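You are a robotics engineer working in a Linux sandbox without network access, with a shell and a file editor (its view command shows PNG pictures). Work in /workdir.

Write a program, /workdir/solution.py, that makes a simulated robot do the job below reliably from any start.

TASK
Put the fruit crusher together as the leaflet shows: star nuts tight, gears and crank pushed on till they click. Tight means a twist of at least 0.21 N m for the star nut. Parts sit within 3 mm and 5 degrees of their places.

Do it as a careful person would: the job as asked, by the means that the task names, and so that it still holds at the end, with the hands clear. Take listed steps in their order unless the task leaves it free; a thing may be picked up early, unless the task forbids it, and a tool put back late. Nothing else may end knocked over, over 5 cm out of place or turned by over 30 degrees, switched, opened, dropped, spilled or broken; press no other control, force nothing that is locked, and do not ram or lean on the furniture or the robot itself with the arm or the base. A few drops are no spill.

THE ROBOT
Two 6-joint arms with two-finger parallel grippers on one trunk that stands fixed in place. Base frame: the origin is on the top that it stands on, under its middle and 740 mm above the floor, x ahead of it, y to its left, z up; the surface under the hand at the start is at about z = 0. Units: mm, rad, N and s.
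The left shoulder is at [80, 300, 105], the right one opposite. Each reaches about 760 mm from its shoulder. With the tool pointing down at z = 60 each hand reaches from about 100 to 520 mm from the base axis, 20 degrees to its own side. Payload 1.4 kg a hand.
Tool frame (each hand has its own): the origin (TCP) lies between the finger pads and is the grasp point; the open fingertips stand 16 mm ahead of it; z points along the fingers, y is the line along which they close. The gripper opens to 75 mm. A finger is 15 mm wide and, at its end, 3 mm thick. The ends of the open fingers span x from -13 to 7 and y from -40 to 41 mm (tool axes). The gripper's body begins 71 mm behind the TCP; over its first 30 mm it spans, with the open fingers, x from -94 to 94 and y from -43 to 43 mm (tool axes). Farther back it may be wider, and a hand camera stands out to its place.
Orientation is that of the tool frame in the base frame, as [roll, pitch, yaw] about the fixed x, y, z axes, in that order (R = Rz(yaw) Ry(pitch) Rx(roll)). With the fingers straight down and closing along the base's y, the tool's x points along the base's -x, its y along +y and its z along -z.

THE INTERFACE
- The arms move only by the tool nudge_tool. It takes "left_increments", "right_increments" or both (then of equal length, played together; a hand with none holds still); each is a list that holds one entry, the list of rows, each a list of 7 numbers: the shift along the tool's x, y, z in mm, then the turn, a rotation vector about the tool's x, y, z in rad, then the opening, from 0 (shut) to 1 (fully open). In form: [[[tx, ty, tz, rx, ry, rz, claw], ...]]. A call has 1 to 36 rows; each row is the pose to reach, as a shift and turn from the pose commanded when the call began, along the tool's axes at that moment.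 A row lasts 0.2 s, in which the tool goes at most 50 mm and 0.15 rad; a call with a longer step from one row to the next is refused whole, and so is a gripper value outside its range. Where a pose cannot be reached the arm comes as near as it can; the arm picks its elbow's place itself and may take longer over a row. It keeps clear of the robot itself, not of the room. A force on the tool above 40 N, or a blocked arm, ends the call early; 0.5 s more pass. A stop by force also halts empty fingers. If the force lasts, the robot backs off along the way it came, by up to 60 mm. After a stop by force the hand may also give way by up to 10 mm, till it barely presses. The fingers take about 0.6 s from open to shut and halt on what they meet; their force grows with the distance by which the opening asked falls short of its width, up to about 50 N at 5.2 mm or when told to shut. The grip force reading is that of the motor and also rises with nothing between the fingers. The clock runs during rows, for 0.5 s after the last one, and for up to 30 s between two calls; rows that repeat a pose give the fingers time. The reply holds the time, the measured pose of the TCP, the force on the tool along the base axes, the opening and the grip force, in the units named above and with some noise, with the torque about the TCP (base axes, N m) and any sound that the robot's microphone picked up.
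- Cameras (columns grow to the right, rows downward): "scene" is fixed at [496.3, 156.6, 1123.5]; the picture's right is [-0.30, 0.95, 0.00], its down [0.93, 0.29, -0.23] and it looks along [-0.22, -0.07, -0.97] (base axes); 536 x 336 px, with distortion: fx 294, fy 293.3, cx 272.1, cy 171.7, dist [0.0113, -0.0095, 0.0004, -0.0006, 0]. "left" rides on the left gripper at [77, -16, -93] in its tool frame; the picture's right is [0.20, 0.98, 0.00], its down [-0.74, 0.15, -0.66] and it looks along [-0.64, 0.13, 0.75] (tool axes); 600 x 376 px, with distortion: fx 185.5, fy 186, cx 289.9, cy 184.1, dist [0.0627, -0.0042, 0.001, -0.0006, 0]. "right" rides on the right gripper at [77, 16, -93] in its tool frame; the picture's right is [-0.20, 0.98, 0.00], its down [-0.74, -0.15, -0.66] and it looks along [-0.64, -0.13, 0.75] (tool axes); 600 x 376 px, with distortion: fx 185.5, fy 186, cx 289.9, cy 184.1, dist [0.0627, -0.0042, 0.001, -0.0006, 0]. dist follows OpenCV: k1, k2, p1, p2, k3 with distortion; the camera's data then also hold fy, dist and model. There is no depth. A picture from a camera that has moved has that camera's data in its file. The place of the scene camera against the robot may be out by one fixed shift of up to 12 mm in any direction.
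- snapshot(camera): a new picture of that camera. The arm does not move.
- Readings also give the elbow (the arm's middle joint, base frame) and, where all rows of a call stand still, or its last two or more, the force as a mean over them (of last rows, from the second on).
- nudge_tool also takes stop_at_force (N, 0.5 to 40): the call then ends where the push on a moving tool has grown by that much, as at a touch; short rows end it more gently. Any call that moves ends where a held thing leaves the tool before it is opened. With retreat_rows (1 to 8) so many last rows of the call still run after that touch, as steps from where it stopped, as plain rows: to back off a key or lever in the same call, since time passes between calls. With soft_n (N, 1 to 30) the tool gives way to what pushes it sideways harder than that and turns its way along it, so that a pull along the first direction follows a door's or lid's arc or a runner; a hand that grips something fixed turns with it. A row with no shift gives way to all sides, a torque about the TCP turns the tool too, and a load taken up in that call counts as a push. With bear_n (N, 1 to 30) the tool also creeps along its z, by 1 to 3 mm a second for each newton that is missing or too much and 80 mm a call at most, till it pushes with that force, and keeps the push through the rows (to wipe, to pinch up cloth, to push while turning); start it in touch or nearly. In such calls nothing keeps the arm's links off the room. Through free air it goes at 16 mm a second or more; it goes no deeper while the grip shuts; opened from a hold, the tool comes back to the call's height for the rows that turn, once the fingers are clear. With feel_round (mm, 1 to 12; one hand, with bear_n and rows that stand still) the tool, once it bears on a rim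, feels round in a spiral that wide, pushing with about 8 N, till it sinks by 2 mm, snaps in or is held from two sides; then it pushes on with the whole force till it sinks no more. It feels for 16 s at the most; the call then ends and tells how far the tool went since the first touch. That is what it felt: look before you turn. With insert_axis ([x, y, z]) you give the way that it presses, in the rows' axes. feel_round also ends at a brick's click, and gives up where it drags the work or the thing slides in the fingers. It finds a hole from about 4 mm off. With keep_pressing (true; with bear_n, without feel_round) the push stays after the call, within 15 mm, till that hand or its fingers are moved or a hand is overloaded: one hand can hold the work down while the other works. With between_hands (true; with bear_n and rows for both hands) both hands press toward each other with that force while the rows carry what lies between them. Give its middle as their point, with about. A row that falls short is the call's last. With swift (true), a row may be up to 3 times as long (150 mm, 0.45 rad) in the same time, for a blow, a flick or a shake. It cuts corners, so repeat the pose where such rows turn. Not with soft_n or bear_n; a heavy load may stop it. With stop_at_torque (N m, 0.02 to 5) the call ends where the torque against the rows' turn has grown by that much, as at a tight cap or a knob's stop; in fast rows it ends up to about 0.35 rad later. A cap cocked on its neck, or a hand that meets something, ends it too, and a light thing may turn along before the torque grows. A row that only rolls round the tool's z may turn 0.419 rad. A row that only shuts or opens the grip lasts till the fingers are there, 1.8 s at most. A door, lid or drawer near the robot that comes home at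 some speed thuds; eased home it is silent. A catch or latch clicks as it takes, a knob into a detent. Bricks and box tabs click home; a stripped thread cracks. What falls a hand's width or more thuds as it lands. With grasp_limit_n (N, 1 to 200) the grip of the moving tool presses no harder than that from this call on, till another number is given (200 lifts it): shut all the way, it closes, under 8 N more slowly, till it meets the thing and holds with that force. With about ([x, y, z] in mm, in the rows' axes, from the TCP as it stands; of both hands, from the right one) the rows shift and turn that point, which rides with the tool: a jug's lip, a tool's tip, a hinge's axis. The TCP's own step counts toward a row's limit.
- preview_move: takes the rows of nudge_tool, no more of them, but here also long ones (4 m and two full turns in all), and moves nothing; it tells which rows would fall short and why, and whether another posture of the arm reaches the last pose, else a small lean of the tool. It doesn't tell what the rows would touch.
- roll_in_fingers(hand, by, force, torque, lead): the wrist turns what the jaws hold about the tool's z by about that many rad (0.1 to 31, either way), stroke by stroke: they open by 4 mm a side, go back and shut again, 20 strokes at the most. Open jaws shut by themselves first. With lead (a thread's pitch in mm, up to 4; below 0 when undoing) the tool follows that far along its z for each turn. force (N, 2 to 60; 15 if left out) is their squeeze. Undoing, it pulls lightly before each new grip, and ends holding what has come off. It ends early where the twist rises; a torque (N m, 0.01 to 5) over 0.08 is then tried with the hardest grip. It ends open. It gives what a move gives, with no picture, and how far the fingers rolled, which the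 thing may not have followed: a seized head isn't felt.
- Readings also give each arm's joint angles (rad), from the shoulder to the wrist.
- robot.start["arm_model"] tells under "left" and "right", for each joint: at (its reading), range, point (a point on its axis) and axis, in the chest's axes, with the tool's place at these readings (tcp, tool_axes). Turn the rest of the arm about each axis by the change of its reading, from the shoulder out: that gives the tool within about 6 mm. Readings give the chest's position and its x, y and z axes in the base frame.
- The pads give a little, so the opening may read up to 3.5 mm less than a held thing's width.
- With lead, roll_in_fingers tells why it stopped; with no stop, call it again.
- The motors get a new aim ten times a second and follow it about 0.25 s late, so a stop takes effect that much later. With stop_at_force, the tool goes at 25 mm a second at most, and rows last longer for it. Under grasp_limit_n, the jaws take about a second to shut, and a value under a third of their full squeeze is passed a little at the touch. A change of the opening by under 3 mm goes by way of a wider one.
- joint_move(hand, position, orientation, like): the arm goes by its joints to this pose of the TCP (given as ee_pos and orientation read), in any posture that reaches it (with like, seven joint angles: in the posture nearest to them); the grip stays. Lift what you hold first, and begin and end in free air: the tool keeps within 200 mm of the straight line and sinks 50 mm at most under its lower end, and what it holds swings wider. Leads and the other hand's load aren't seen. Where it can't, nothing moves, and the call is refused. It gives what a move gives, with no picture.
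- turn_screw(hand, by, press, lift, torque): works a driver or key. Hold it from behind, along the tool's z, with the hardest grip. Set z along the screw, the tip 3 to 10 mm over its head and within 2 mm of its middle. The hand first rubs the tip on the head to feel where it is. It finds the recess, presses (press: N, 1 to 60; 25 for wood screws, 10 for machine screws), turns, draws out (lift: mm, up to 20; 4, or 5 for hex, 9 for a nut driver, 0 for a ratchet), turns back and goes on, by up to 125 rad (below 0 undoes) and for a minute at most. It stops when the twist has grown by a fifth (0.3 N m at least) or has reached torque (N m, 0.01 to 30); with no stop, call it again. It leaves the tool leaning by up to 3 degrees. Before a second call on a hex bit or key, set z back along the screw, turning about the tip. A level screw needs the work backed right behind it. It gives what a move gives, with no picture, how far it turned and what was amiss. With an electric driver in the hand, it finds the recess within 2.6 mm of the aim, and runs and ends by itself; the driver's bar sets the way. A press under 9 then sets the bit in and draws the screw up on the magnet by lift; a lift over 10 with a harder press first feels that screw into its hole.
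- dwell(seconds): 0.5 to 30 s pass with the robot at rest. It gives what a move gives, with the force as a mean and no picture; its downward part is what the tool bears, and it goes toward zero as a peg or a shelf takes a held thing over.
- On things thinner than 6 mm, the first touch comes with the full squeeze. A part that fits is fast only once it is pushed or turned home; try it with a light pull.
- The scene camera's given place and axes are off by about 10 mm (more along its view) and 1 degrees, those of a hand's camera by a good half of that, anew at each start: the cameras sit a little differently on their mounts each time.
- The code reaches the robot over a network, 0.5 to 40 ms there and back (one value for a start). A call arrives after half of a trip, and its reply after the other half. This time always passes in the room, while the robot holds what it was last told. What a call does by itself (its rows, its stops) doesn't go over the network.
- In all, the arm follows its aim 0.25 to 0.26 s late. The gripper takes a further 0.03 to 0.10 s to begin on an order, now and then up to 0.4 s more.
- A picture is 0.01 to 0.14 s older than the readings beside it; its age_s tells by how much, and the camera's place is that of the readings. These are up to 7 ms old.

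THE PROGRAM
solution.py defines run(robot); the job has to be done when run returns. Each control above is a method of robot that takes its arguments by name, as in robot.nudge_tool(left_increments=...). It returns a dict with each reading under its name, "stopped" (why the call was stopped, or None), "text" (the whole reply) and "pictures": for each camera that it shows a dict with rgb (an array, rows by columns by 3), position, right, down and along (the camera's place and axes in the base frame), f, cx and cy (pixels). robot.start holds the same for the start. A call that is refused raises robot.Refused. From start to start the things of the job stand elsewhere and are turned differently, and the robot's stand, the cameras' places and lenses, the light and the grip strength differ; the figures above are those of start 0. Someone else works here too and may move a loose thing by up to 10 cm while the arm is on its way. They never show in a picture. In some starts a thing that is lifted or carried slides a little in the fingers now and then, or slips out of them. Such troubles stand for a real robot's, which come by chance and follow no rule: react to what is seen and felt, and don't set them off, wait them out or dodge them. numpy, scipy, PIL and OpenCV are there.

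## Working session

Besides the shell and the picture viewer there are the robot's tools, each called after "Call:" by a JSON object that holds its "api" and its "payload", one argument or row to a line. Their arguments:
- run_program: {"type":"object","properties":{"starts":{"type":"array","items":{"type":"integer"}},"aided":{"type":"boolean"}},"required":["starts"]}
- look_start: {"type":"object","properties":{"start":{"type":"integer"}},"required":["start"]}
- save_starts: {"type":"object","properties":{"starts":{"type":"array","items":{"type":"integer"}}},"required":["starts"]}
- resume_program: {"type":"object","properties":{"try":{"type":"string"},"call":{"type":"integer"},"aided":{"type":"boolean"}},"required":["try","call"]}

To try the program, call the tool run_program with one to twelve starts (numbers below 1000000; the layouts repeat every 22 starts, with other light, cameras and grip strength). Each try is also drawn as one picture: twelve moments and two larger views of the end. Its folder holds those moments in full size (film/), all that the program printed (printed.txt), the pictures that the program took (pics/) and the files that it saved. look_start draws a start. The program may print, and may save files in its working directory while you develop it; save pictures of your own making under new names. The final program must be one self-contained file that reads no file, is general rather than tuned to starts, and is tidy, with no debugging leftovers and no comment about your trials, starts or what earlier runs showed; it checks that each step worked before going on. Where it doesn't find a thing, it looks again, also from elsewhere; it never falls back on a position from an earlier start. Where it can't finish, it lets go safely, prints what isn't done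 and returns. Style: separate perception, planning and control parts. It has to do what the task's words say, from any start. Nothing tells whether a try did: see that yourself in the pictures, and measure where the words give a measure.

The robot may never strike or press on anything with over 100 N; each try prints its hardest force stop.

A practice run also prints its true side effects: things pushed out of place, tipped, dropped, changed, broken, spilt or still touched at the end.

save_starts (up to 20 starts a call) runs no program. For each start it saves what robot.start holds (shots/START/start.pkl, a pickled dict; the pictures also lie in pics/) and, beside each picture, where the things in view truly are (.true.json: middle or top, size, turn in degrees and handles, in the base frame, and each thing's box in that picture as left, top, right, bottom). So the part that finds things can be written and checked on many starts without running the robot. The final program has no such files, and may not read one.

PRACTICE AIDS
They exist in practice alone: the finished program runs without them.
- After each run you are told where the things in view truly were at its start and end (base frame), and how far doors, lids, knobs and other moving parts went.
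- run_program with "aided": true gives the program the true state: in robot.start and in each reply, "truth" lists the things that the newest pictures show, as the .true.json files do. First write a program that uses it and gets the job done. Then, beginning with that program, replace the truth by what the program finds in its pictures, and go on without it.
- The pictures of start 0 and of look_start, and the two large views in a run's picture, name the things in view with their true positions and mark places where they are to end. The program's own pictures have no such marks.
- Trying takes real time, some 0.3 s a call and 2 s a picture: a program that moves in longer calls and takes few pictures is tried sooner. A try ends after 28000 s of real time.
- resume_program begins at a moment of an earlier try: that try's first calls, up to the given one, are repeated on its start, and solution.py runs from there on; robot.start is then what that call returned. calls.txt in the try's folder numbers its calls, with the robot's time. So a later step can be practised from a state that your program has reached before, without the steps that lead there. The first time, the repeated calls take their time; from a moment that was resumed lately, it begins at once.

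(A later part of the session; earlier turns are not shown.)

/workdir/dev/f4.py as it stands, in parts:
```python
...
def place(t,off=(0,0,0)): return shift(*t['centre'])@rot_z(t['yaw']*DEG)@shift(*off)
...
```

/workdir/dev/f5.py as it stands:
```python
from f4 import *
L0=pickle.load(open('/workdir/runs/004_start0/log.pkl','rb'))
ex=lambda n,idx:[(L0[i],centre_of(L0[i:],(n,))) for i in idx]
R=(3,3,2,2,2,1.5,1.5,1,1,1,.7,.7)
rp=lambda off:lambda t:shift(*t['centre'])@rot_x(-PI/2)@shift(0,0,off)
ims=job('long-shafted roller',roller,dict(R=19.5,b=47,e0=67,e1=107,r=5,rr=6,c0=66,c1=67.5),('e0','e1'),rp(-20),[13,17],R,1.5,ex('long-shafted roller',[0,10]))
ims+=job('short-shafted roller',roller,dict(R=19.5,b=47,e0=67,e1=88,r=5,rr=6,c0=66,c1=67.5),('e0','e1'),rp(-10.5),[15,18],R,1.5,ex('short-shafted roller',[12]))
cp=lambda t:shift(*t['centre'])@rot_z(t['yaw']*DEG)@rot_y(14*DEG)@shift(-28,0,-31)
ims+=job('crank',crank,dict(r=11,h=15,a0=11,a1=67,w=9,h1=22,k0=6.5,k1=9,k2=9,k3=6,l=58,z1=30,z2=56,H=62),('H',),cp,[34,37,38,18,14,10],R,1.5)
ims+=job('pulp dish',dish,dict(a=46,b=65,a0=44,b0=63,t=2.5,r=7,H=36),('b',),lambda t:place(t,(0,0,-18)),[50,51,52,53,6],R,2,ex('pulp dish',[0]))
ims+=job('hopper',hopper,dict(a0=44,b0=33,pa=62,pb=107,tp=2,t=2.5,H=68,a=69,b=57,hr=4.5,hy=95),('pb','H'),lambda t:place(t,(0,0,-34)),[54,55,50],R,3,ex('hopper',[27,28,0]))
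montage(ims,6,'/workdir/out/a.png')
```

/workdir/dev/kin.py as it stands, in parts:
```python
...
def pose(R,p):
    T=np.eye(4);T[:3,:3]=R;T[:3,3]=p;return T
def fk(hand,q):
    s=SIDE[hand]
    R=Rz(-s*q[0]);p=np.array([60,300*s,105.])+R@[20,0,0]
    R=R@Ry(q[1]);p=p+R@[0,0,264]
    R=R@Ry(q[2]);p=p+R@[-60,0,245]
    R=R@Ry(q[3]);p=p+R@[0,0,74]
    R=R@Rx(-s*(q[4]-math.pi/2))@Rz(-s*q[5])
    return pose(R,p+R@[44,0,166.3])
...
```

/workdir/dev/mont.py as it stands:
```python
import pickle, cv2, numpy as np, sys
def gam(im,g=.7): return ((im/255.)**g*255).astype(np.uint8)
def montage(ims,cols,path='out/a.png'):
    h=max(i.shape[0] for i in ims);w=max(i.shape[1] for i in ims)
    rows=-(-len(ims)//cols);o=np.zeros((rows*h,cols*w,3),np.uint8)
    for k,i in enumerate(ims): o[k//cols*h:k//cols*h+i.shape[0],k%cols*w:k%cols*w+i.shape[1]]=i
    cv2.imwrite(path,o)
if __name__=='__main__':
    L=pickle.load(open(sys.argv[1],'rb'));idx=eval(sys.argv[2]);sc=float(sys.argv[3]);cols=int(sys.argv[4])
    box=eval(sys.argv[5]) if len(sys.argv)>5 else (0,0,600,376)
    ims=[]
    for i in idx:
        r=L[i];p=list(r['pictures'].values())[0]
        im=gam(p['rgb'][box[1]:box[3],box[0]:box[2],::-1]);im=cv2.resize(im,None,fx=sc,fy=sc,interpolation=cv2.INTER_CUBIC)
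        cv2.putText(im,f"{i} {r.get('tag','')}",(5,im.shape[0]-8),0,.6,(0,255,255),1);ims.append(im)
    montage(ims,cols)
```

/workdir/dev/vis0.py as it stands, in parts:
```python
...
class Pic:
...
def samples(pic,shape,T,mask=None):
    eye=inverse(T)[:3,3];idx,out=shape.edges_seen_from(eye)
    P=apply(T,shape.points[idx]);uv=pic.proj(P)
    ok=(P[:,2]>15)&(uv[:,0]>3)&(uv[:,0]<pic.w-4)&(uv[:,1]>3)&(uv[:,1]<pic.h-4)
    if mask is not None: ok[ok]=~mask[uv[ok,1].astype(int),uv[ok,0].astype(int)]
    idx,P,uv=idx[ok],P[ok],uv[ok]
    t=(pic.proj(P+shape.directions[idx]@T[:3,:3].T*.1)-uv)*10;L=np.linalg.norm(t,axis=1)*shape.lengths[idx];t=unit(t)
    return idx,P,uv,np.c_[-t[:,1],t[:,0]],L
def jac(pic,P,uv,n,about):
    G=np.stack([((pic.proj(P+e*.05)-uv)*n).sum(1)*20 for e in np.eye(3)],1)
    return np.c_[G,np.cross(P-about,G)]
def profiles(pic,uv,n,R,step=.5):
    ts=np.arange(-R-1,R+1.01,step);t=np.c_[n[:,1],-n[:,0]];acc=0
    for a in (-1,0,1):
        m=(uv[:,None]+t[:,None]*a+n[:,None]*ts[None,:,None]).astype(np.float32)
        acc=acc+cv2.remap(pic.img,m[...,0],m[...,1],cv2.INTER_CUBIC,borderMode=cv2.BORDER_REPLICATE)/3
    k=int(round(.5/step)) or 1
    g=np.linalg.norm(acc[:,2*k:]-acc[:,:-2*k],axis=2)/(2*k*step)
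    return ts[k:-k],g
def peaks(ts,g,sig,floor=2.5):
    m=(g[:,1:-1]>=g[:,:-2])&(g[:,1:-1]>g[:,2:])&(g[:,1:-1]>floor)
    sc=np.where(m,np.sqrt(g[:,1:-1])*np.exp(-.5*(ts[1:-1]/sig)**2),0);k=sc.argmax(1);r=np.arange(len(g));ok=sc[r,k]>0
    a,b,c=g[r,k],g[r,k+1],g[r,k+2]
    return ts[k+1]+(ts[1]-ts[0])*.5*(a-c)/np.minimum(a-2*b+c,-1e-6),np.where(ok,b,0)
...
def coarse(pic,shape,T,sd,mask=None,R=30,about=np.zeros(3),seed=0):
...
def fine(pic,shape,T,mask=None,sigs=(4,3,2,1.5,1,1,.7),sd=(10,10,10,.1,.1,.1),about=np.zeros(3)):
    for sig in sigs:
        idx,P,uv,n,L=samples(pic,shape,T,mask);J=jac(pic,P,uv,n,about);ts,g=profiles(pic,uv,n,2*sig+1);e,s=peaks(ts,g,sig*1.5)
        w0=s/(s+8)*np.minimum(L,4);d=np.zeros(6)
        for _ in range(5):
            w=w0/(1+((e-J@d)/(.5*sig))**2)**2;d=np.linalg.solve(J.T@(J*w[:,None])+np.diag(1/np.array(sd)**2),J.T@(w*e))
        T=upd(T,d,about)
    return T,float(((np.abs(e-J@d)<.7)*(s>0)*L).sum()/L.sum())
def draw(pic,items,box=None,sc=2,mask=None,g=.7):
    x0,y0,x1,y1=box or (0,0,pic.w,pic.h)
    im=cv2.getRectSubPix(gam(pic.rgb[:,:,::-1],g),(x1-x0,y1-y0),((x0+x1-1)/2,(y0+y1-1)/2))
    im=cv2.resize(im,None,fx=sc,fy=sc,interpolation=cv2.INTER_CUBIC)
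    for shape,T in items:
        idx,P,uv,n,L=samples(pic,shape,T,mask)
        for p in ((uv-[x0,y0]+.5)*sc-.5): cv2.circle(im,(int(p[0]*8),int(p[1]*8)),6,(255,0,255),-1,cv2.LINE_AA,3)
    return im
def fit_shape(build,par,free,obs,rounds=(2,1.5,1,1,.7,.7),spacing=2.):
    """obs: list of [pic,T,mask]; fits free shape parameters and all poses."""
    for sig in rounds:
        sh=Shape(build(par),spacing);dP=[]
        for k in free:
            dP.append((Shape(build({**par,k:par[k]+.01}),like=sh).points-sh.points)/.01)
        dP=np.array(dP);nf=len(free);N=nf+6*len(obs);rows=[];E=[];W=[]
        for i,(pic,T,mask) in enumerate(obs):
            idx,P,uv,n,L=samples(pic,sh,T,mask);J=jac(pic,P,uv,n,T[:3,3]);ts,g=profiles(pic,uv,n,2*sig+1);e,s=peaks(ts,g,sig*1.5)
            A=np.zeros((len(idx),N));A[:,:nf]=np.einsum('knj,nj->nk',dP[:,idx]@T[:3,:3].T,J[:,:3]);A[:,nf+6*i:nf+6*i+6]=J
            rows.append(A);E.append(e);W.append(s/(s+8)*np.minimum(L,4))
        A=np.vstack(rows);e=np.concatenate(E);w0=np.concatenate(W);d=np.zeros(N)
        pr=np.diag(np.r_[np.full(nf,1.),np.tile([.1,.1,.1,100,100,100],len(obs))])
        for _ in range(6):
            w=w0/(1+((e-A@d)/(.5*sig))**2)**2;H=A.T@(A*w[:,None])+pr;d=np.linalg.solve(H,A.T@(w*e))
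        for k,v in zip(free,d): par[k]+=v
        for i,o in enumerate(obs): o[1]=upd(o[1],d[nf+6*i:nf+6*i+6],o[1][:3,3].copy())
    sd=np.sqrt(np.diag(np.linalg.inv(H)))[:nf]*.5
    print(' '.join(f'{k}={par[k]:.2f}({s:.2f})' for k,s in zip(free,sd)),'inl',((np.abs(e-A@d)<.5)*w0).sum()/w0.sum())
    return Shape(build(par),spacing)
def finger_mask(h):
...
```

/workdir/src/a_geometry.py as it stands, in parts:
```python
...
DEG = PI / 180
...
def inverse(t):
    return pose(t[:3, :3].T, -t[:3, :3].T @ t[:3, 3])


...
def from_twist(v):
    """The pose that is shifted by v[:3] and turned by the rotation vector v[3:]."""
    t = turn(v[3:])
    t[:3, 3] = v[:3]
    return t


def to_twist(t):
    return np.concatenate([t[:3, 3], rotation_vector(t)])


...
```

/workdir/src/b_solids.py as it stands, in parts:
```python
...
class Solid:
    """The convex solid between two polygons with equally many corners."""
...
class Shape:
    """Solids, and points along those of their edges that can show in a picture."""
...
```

```bash
cd /workdir/dev; export OMP_NUM_THREADS=1 OPENBLAS_NUM_THREADS=1; python3 - <<'E'
s=open('vis0.py').read()
s=s.replace("    for sig in sigs:\n        idx,P,uv,n,L=samples(pic,shape,T,mask);","    for sig in sigs:\n        idx,P,uv,n,L=samples(pic,shape,T,mask)\n        if len(idx)<5: return T,0\n        ")
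s=s.replace("            idx,P,uv,n,L=samples(pic,sh,T,mask);J","            idx,P,uv,n,L=samples(pic,sh,T,mask)\n            if len(idx)<5: continue\n            J")
open('vis0.py','w').write(s)
E
time python3 f5.py 2>&1 | tail -8
```

```text
R=20.13(0.04) b=46.69(0.09) r=4.88(0.04) rr=7.13(0.16) c0=67.07(0.10) c1=67.06(0.11) inl 0.6783762374403117
R=20.13(0.03) b=46.43(0.06) r=5.07(0.02) rr=6.75(0.10) c0=66.11(0.08) c1=67.40(0.08) inl 0.7741023917937345
r=9.22(0.06) h=16.59(0.18) a0=9.49(0.22) a1=67.05(0.26) w=8.86(0.04) h1=23.67(0.13) k0=6.98(0.07) k1=7.89(0.07) k2=9.76(0.06) k3=6.09(0.05) l=59.47(0.25) z1=29.00(0.48) z2=54.68(0.18) inl 0.6731196436154546
a=45.88(0.03) a0=42.53(0.03) b0=62.20(0.03) t=2.30(0.02) r=5.31(0.09) H=35.00(0.08) inl 0.683526820705569
a0=43.48(0.05) b0=33.84(0.06) pa=61.59(0.04) tp=0.38(0.07) t=3.21(0.02) a=68.23(0.05) b=56.26(0.04) hr=4.50(0.50) hy=95.00(0.50) inl 0.72576638192395
real	0m12.124s
user	0m11.719s
sys	0m0.404s
```

View /workdir/out/a.png

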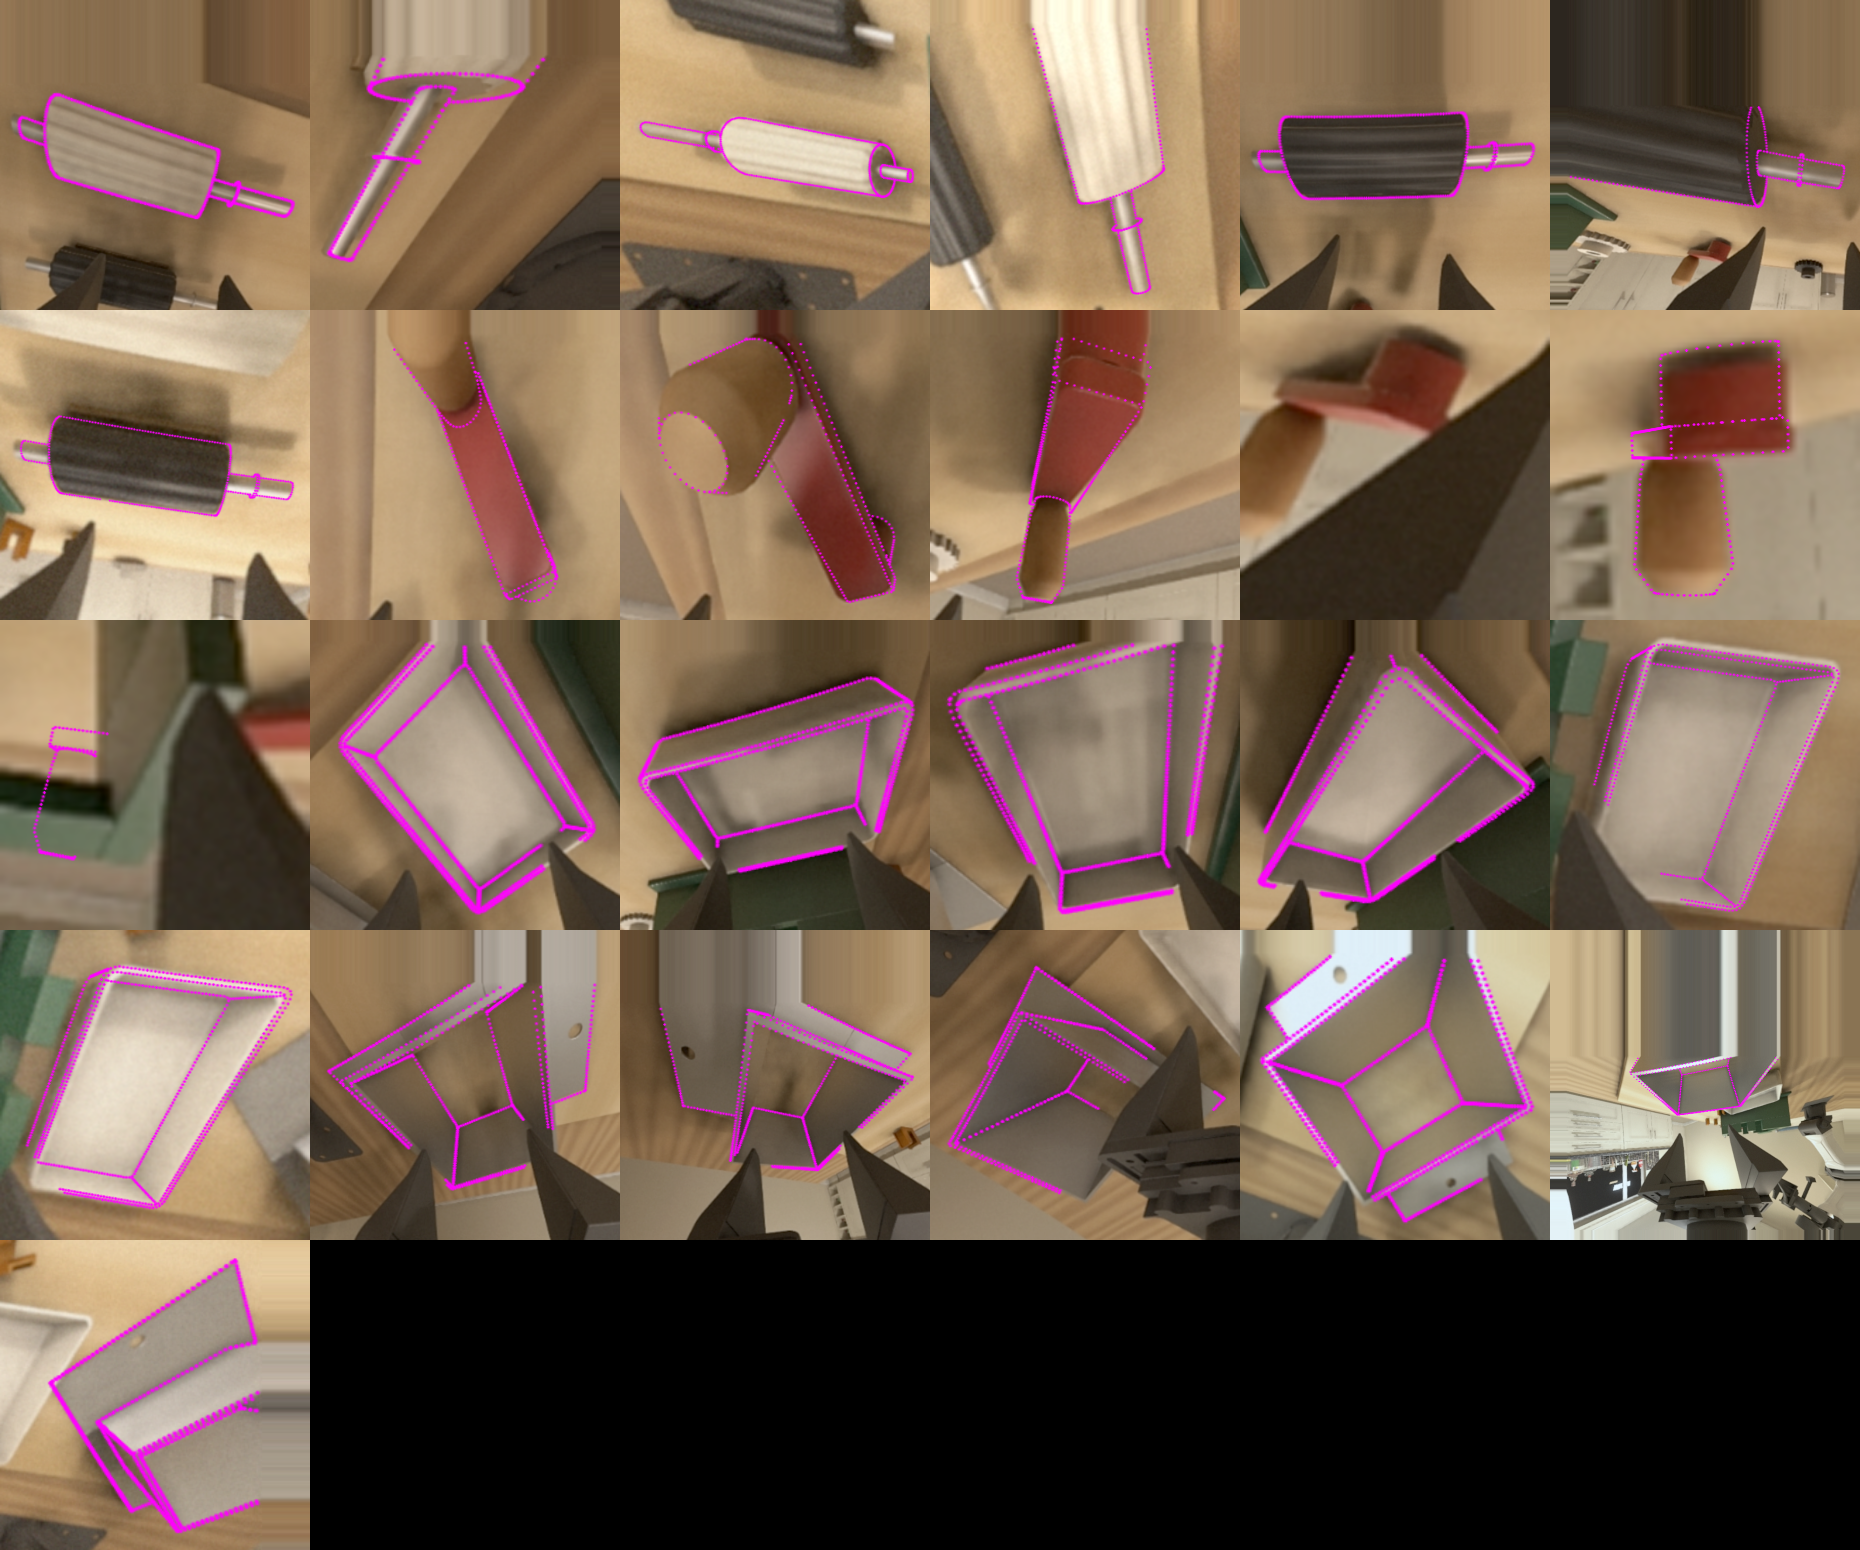

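```bash
cd /workdir
cd dev; python3 - <<'E'
from vis0 import *
L=pickle.load(open('/workdir/runs/005_start12/log.pkl','rb'))
ims=[]
for i,b,sc in ((5,(100,130,460,376),2.5),(4,(100,130,460,376),2.5),(73,(200,50,380,190),4.4),(71,(210,5,390,150),4.2)):
    p=Pic(list(L[i]['pictures'].values())[0]);ims.append(draw(p,[],b,sc,g=.45));print(L[i]['left_finger_gap'])
montage(ims,2,'/workdir/out/a.png')
print([ (r['tag'],r['left_finger_gap'],r['right_finger_gap']) for r in L if r['tag'][0]=='gap'])
E
```

```text
Traceback (most recent call last):
  File "<stdin>", line 5, in <module>
KeyError: 'left_finger_gap'
```

View /workdir/out/a.png

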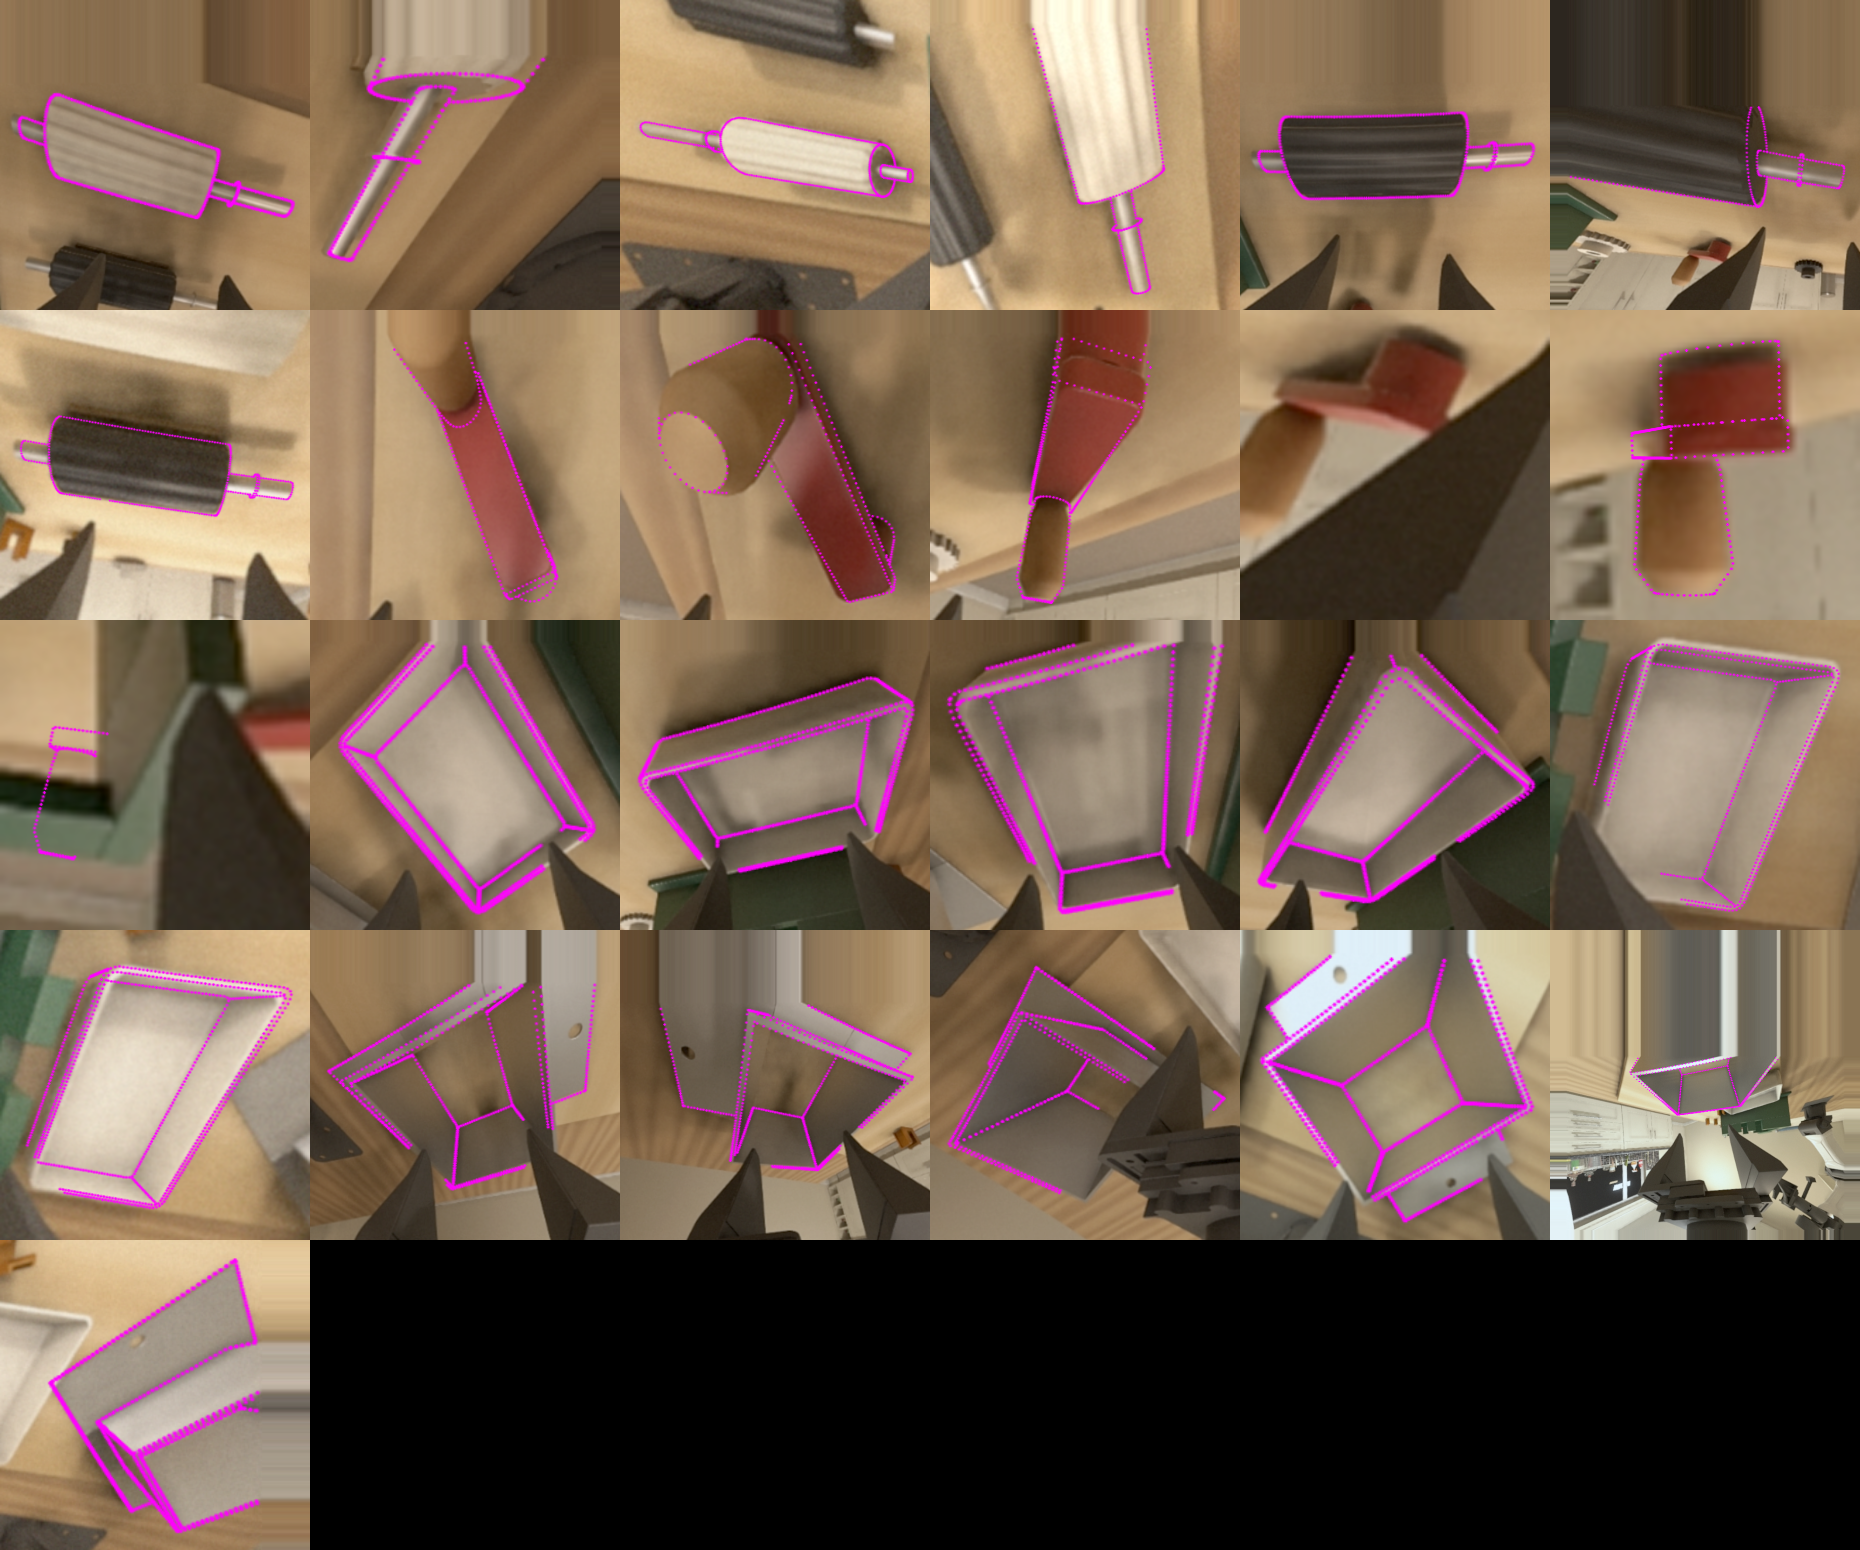

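```bash
cd /workdir/dev; rm -f ../out/a.png; python3 - <<'E'
from vis0 import *
L=pickle.load(open('/workdir/runs/005_start12/log.pkl','rb'))
print(L[5].keys(),L[5]['text'])
ims=[]
for i,b,sc in ((5,(100,130,460,376),2.2),(4,(100,130,460,376),2.2),(73,(200,50,380,170),4.4),(71,(210,5,390,150),3.7)):
    p=Pic(list(L[i]['pictures'].values())[0]);ims.append(draw(p,[],b,sc,g=.45))
montage(ims,2,'/workdir/out/a.png')
E
```

```text
dict_keys(['stopped', 'text', 'taken', 'truth', 'pictures', 'tag', 'cmd']) taken
```

View /workdir/out/a.png

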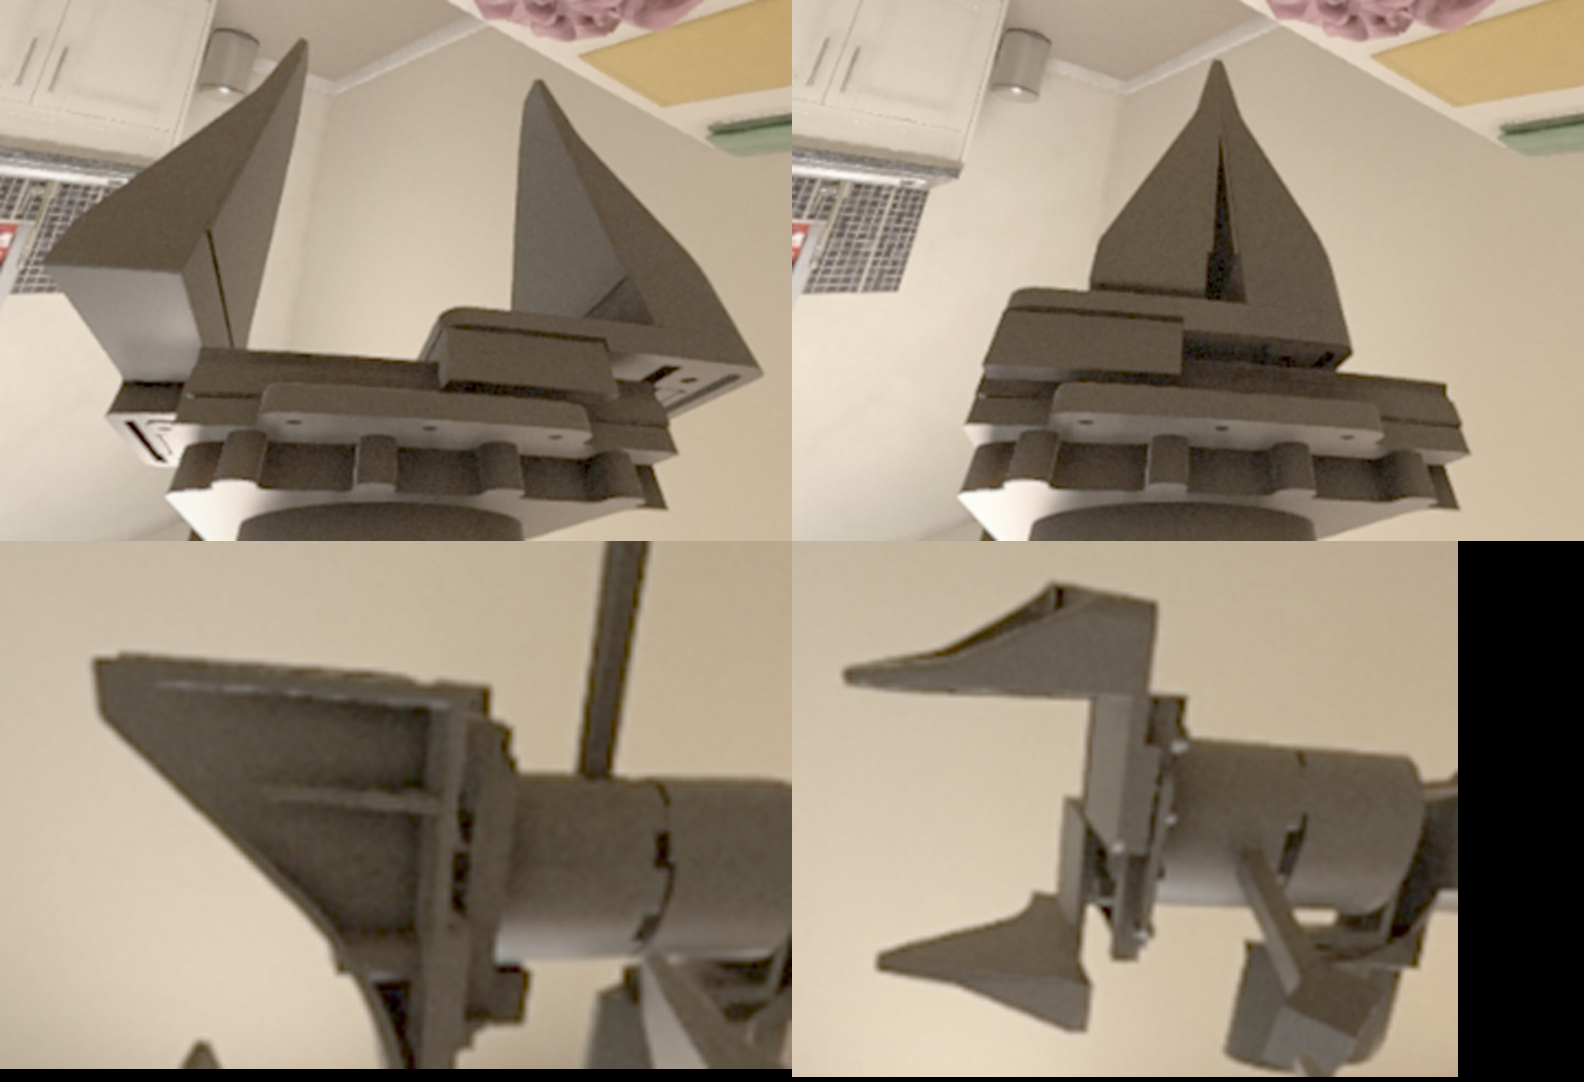

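```bash
cd /workdir/dev; export OMP_NUM_THREADS=1 OPENBLAS_NUM_THREADS=1; rm -f ../out/a.png; cat > f6.py <<'E'
from vis0 import *
def meas(r,h): return pose(Rotation.from_euler('xyz',r[h+'_orientation']).as_matrix(),r[h+'_ee_pos'])
def fingers(p,gap):
    g=type('P',(),p);S=[]
    zs=[g.z0,g.z1,g.z2,g.z3];th=[g.t0,g.t1,g.t2,g.t3]
    lin=lambda a,b,z:a+(b-a)*(z-g.z0)/(g.z3-g.z0)
    for s in (1,-1):
        sec=[]
        for z,t in zip(zs,th):
            xa,xb,i=lin(g.a0,g.a3,z),lin(g.b0,g.b3,z),lin(g.i0,g.i3,z)
            sec.append([[xa,s*(gap/2+i),z],[xb,s*(gap/2+i),z],[xb,s*(gap/2+t),z],[xa,s*(gap/2+t),z]])
        S+=[Solid(a,b) for a,b in zip(sec,sec[1:])]
    return S
par=dict(z0=16,z1=3,z2=-15,z3=-54,t0=2.2,t1=4.5,t2=11,t3=28,a0=-7,a3=-68,b0=7,b3=3,i0=0,i3=2)
Ms={'left':[],'right':[]};groups=[]
for s in range(20):
    d=pickle.load(open(f'/workdir/shots/{s}/start.pkl','rb'))
    for h in Ms:
        p=Pic(d['pictures'][h]);M=inverse(meas(d,h))@p.T;Ms[h].append(to_twist(M));groups.append([h,[(p,75.)],None,1])
for h in Ms: print(h,np.mean(Ms[h],0),np.std(Ms[h],0));Ms[h]=from_twist(np.mean(Ms[h],0));print(np.array2string(Ms[h],precision=4))
L=pickle.load(open('/workdir/runs/005_start12/log.pkl','rb'))
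for h in Ms: groups.append([h,[(Pic(r['pictures'][h]),75*r['tag'][1]) for r in L if r['tag'][0]=='gap' and h in r['pictures']],None,1])
m=np.zeros((376,600),bool);m[258:]=1
for g in groups:
    p,gap=g[1][-1];g[2]=coarse(p,Shape(fingers(par,gap)),inverse(Ms[g[0]]),[3,3,3,.008,.008,.008],m)
import kin
for r in L[71:76]:
    p=Pic(r['pictures']['right']);T=inverse(p.T)@kin.fk('left',r['cmd']['left']);sh=Shape(fingers(par,75))
    best=max((fine(p,sh,coarse(p,sh,T,[6,6,6,.03,.03,.03],finger_mask('right'),seed=k),finger_mask('right'),(2,1.5,1),(3,3,3,.02,.02,.02),T[:3,3]) for k in range(4)),key=lambda a:a[1])
    print(best[1]);groups.append(['other',[(p,75.)],best[0],0])
free=[k for k in par if k!='z3']
for sig in (4,4,3,3,2,2,1.5,1.5,1,1,.7,.7):
    cache={};nf=len(free);N=nf+6*len(groups);rows=[];E=[];W=[];pr=np.zeros((N,N));b0=np.zeros(N);pr[:nf,:nf]=np.eye(nf)*.3
    for i,(h,pics,T,own) in enumerate(groups):
        sl=slice(nf+6*i,nf+6*i+6)
        if own:
            w=1/np.array([3,3,3,.008,.008,.008])**2*3;pr[sl,sl]=np.diag(w);b0[sl]=-w*to_twist(T@Ms[h])
        else: pr[sl,sl]=np.diag([.01,.01,.01,10,10,10])
        for pic,gap in pics:
            if gap not in cache:
                sh=Shape(fingers(par,gap));cache[gap]=sh,np.array([(Shape(fingers({**par,k:par[k]+.01},gap),like=sh).points-sh.points)/.01 for k in free])
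            sh,dP=cache[gap]
            idx,P,uv,n,Ln=samples(pic,sh,T,m if own else finger_mask('right'));J=jac(pic,P,uv,n,np.zeros(3));ts,gg=profiles(pic,uv,n,2*sig+1);e,s=peaks(ts,gg,sig*1.5)
            A=np.zeros((len(idx),N));A[:,:nf]=np.einsum('knj,nj->nk',dP[:,idx]@T[:3,:3].T,J[:,:3]);A[:,sl]=J
            rows.append(A);E.append(e);W.append(s/(s+8)*np.minimum(Ln,4)*(1 if own else 3))
    A=np.vstack(rows);e=np.concatenate(E);w0=np.concatenate(W);d=np.zeros(N)
    for _ in range(4):
        w=w0/(1+((e-A@d)/(.5*sig))**2)**2;H=A.T@(A*w[:,None])+pr;d=np.linalg.solve(H,A.T@(w*e)+b0)
    for k,v in zip(free,d): par[k]+=v
    for i,g in enumerate(groups): g[2]=from_twist(d[nf+6*i:nf+6*i+6])@g[2]
print({k:round(float(v),2) for k,v in par.items()},((np.abs(e-A@d)<.5)*w0).sum()/w0.sum())
D=np.array([to_twist(g[2]@Ms[g[0]]) for g in groups if g[3]])/[1,1,1,DEG,DEG,DEG]
print(D[0::2].mean(0),D[1::2].mean(0),D.std(0),np.abs(D).max(0));print(D[[24,40,25,41]])
ims=[draw(groups[i][1][k][0],[(Shape(fingers(par,groups[i][1][k][1])),groups[i][2])],b,2.5) for i,k,b in ((40,4,(110,130,450,270)),(41,1,(110,130,450,270)),(44,0,(130,30,470,170)),(42,0,(130,5,470,145)))]
montage(ims,2,'/workdir/out/a.png')
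E
time python3 f6.py
```

```text
left [ 77.296 -16.186 -94.432  -0.599  -0.488   1.304] [0.768 0.684 0.302 0.001 0.001 0.001]
[[  0.2029  -0.7387  -0.6428  77.2961]
 [  0.9792   0.153    0.1332 -16.1863]
 [ -0.      -0.6564   0.7544 -94.4322]
 [  0.       0.       0.       1.    ]]
right [ 77.47   15.893 -93.641  -0.515  -0.632   1.69 ] [0.457 0.494 0.118 0.001 0.001 0.001]
[[ -0.2028  -0.7388  -0.6427  77.4698]
 [  0.9792  -0.1529  -0.1332  15.8926]
 [  0.0002  -0.6564   0.7544 -93.6409]
 [  0.       0.       0.       1.    ]]
0.4823198734361157
0.6534073863734183
0.682289086064952
0.4919519899288187
0.6597952954278408
{'z0': 20.27, 'z1': -0.8, 'z2': -5.2, 'z3': -54.0, 't0': 2.82, 't1': 6.87, 't2': 7.84, 't3': 29.32, 'a0': -5.36, 'a3': -76.25, 'b0': 7.0, 'b3': 5.14, 'i0': -0.47, 'i3': 4.37} 0.8056352911574471
[-1.663  3.583 -5.254 -0.138 -0.181 -0.197] [ 0.971  3.279 -3.531 -0.126  0.061  0.092] [3.527 2.44  5.914 0.193 0.228 0.313] [ 8.784  9.082 17.49   0.595  0.532  0.726]
[[ 0.97   2.068 -2.283 -0.096 -0.008 -0.488]
 [ 1.285  2.759 -3.06   0.083 -0.151 -0.43 ]
 [ 4.593 -2.094  3.43  -0.237  0.149 -0.497]
 [ 4.033 -1.457  3.504 -0.019  0.36  -0.62 ]]
real	0m11.294s
user	0m10.412s
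sys	0m0.811s
```

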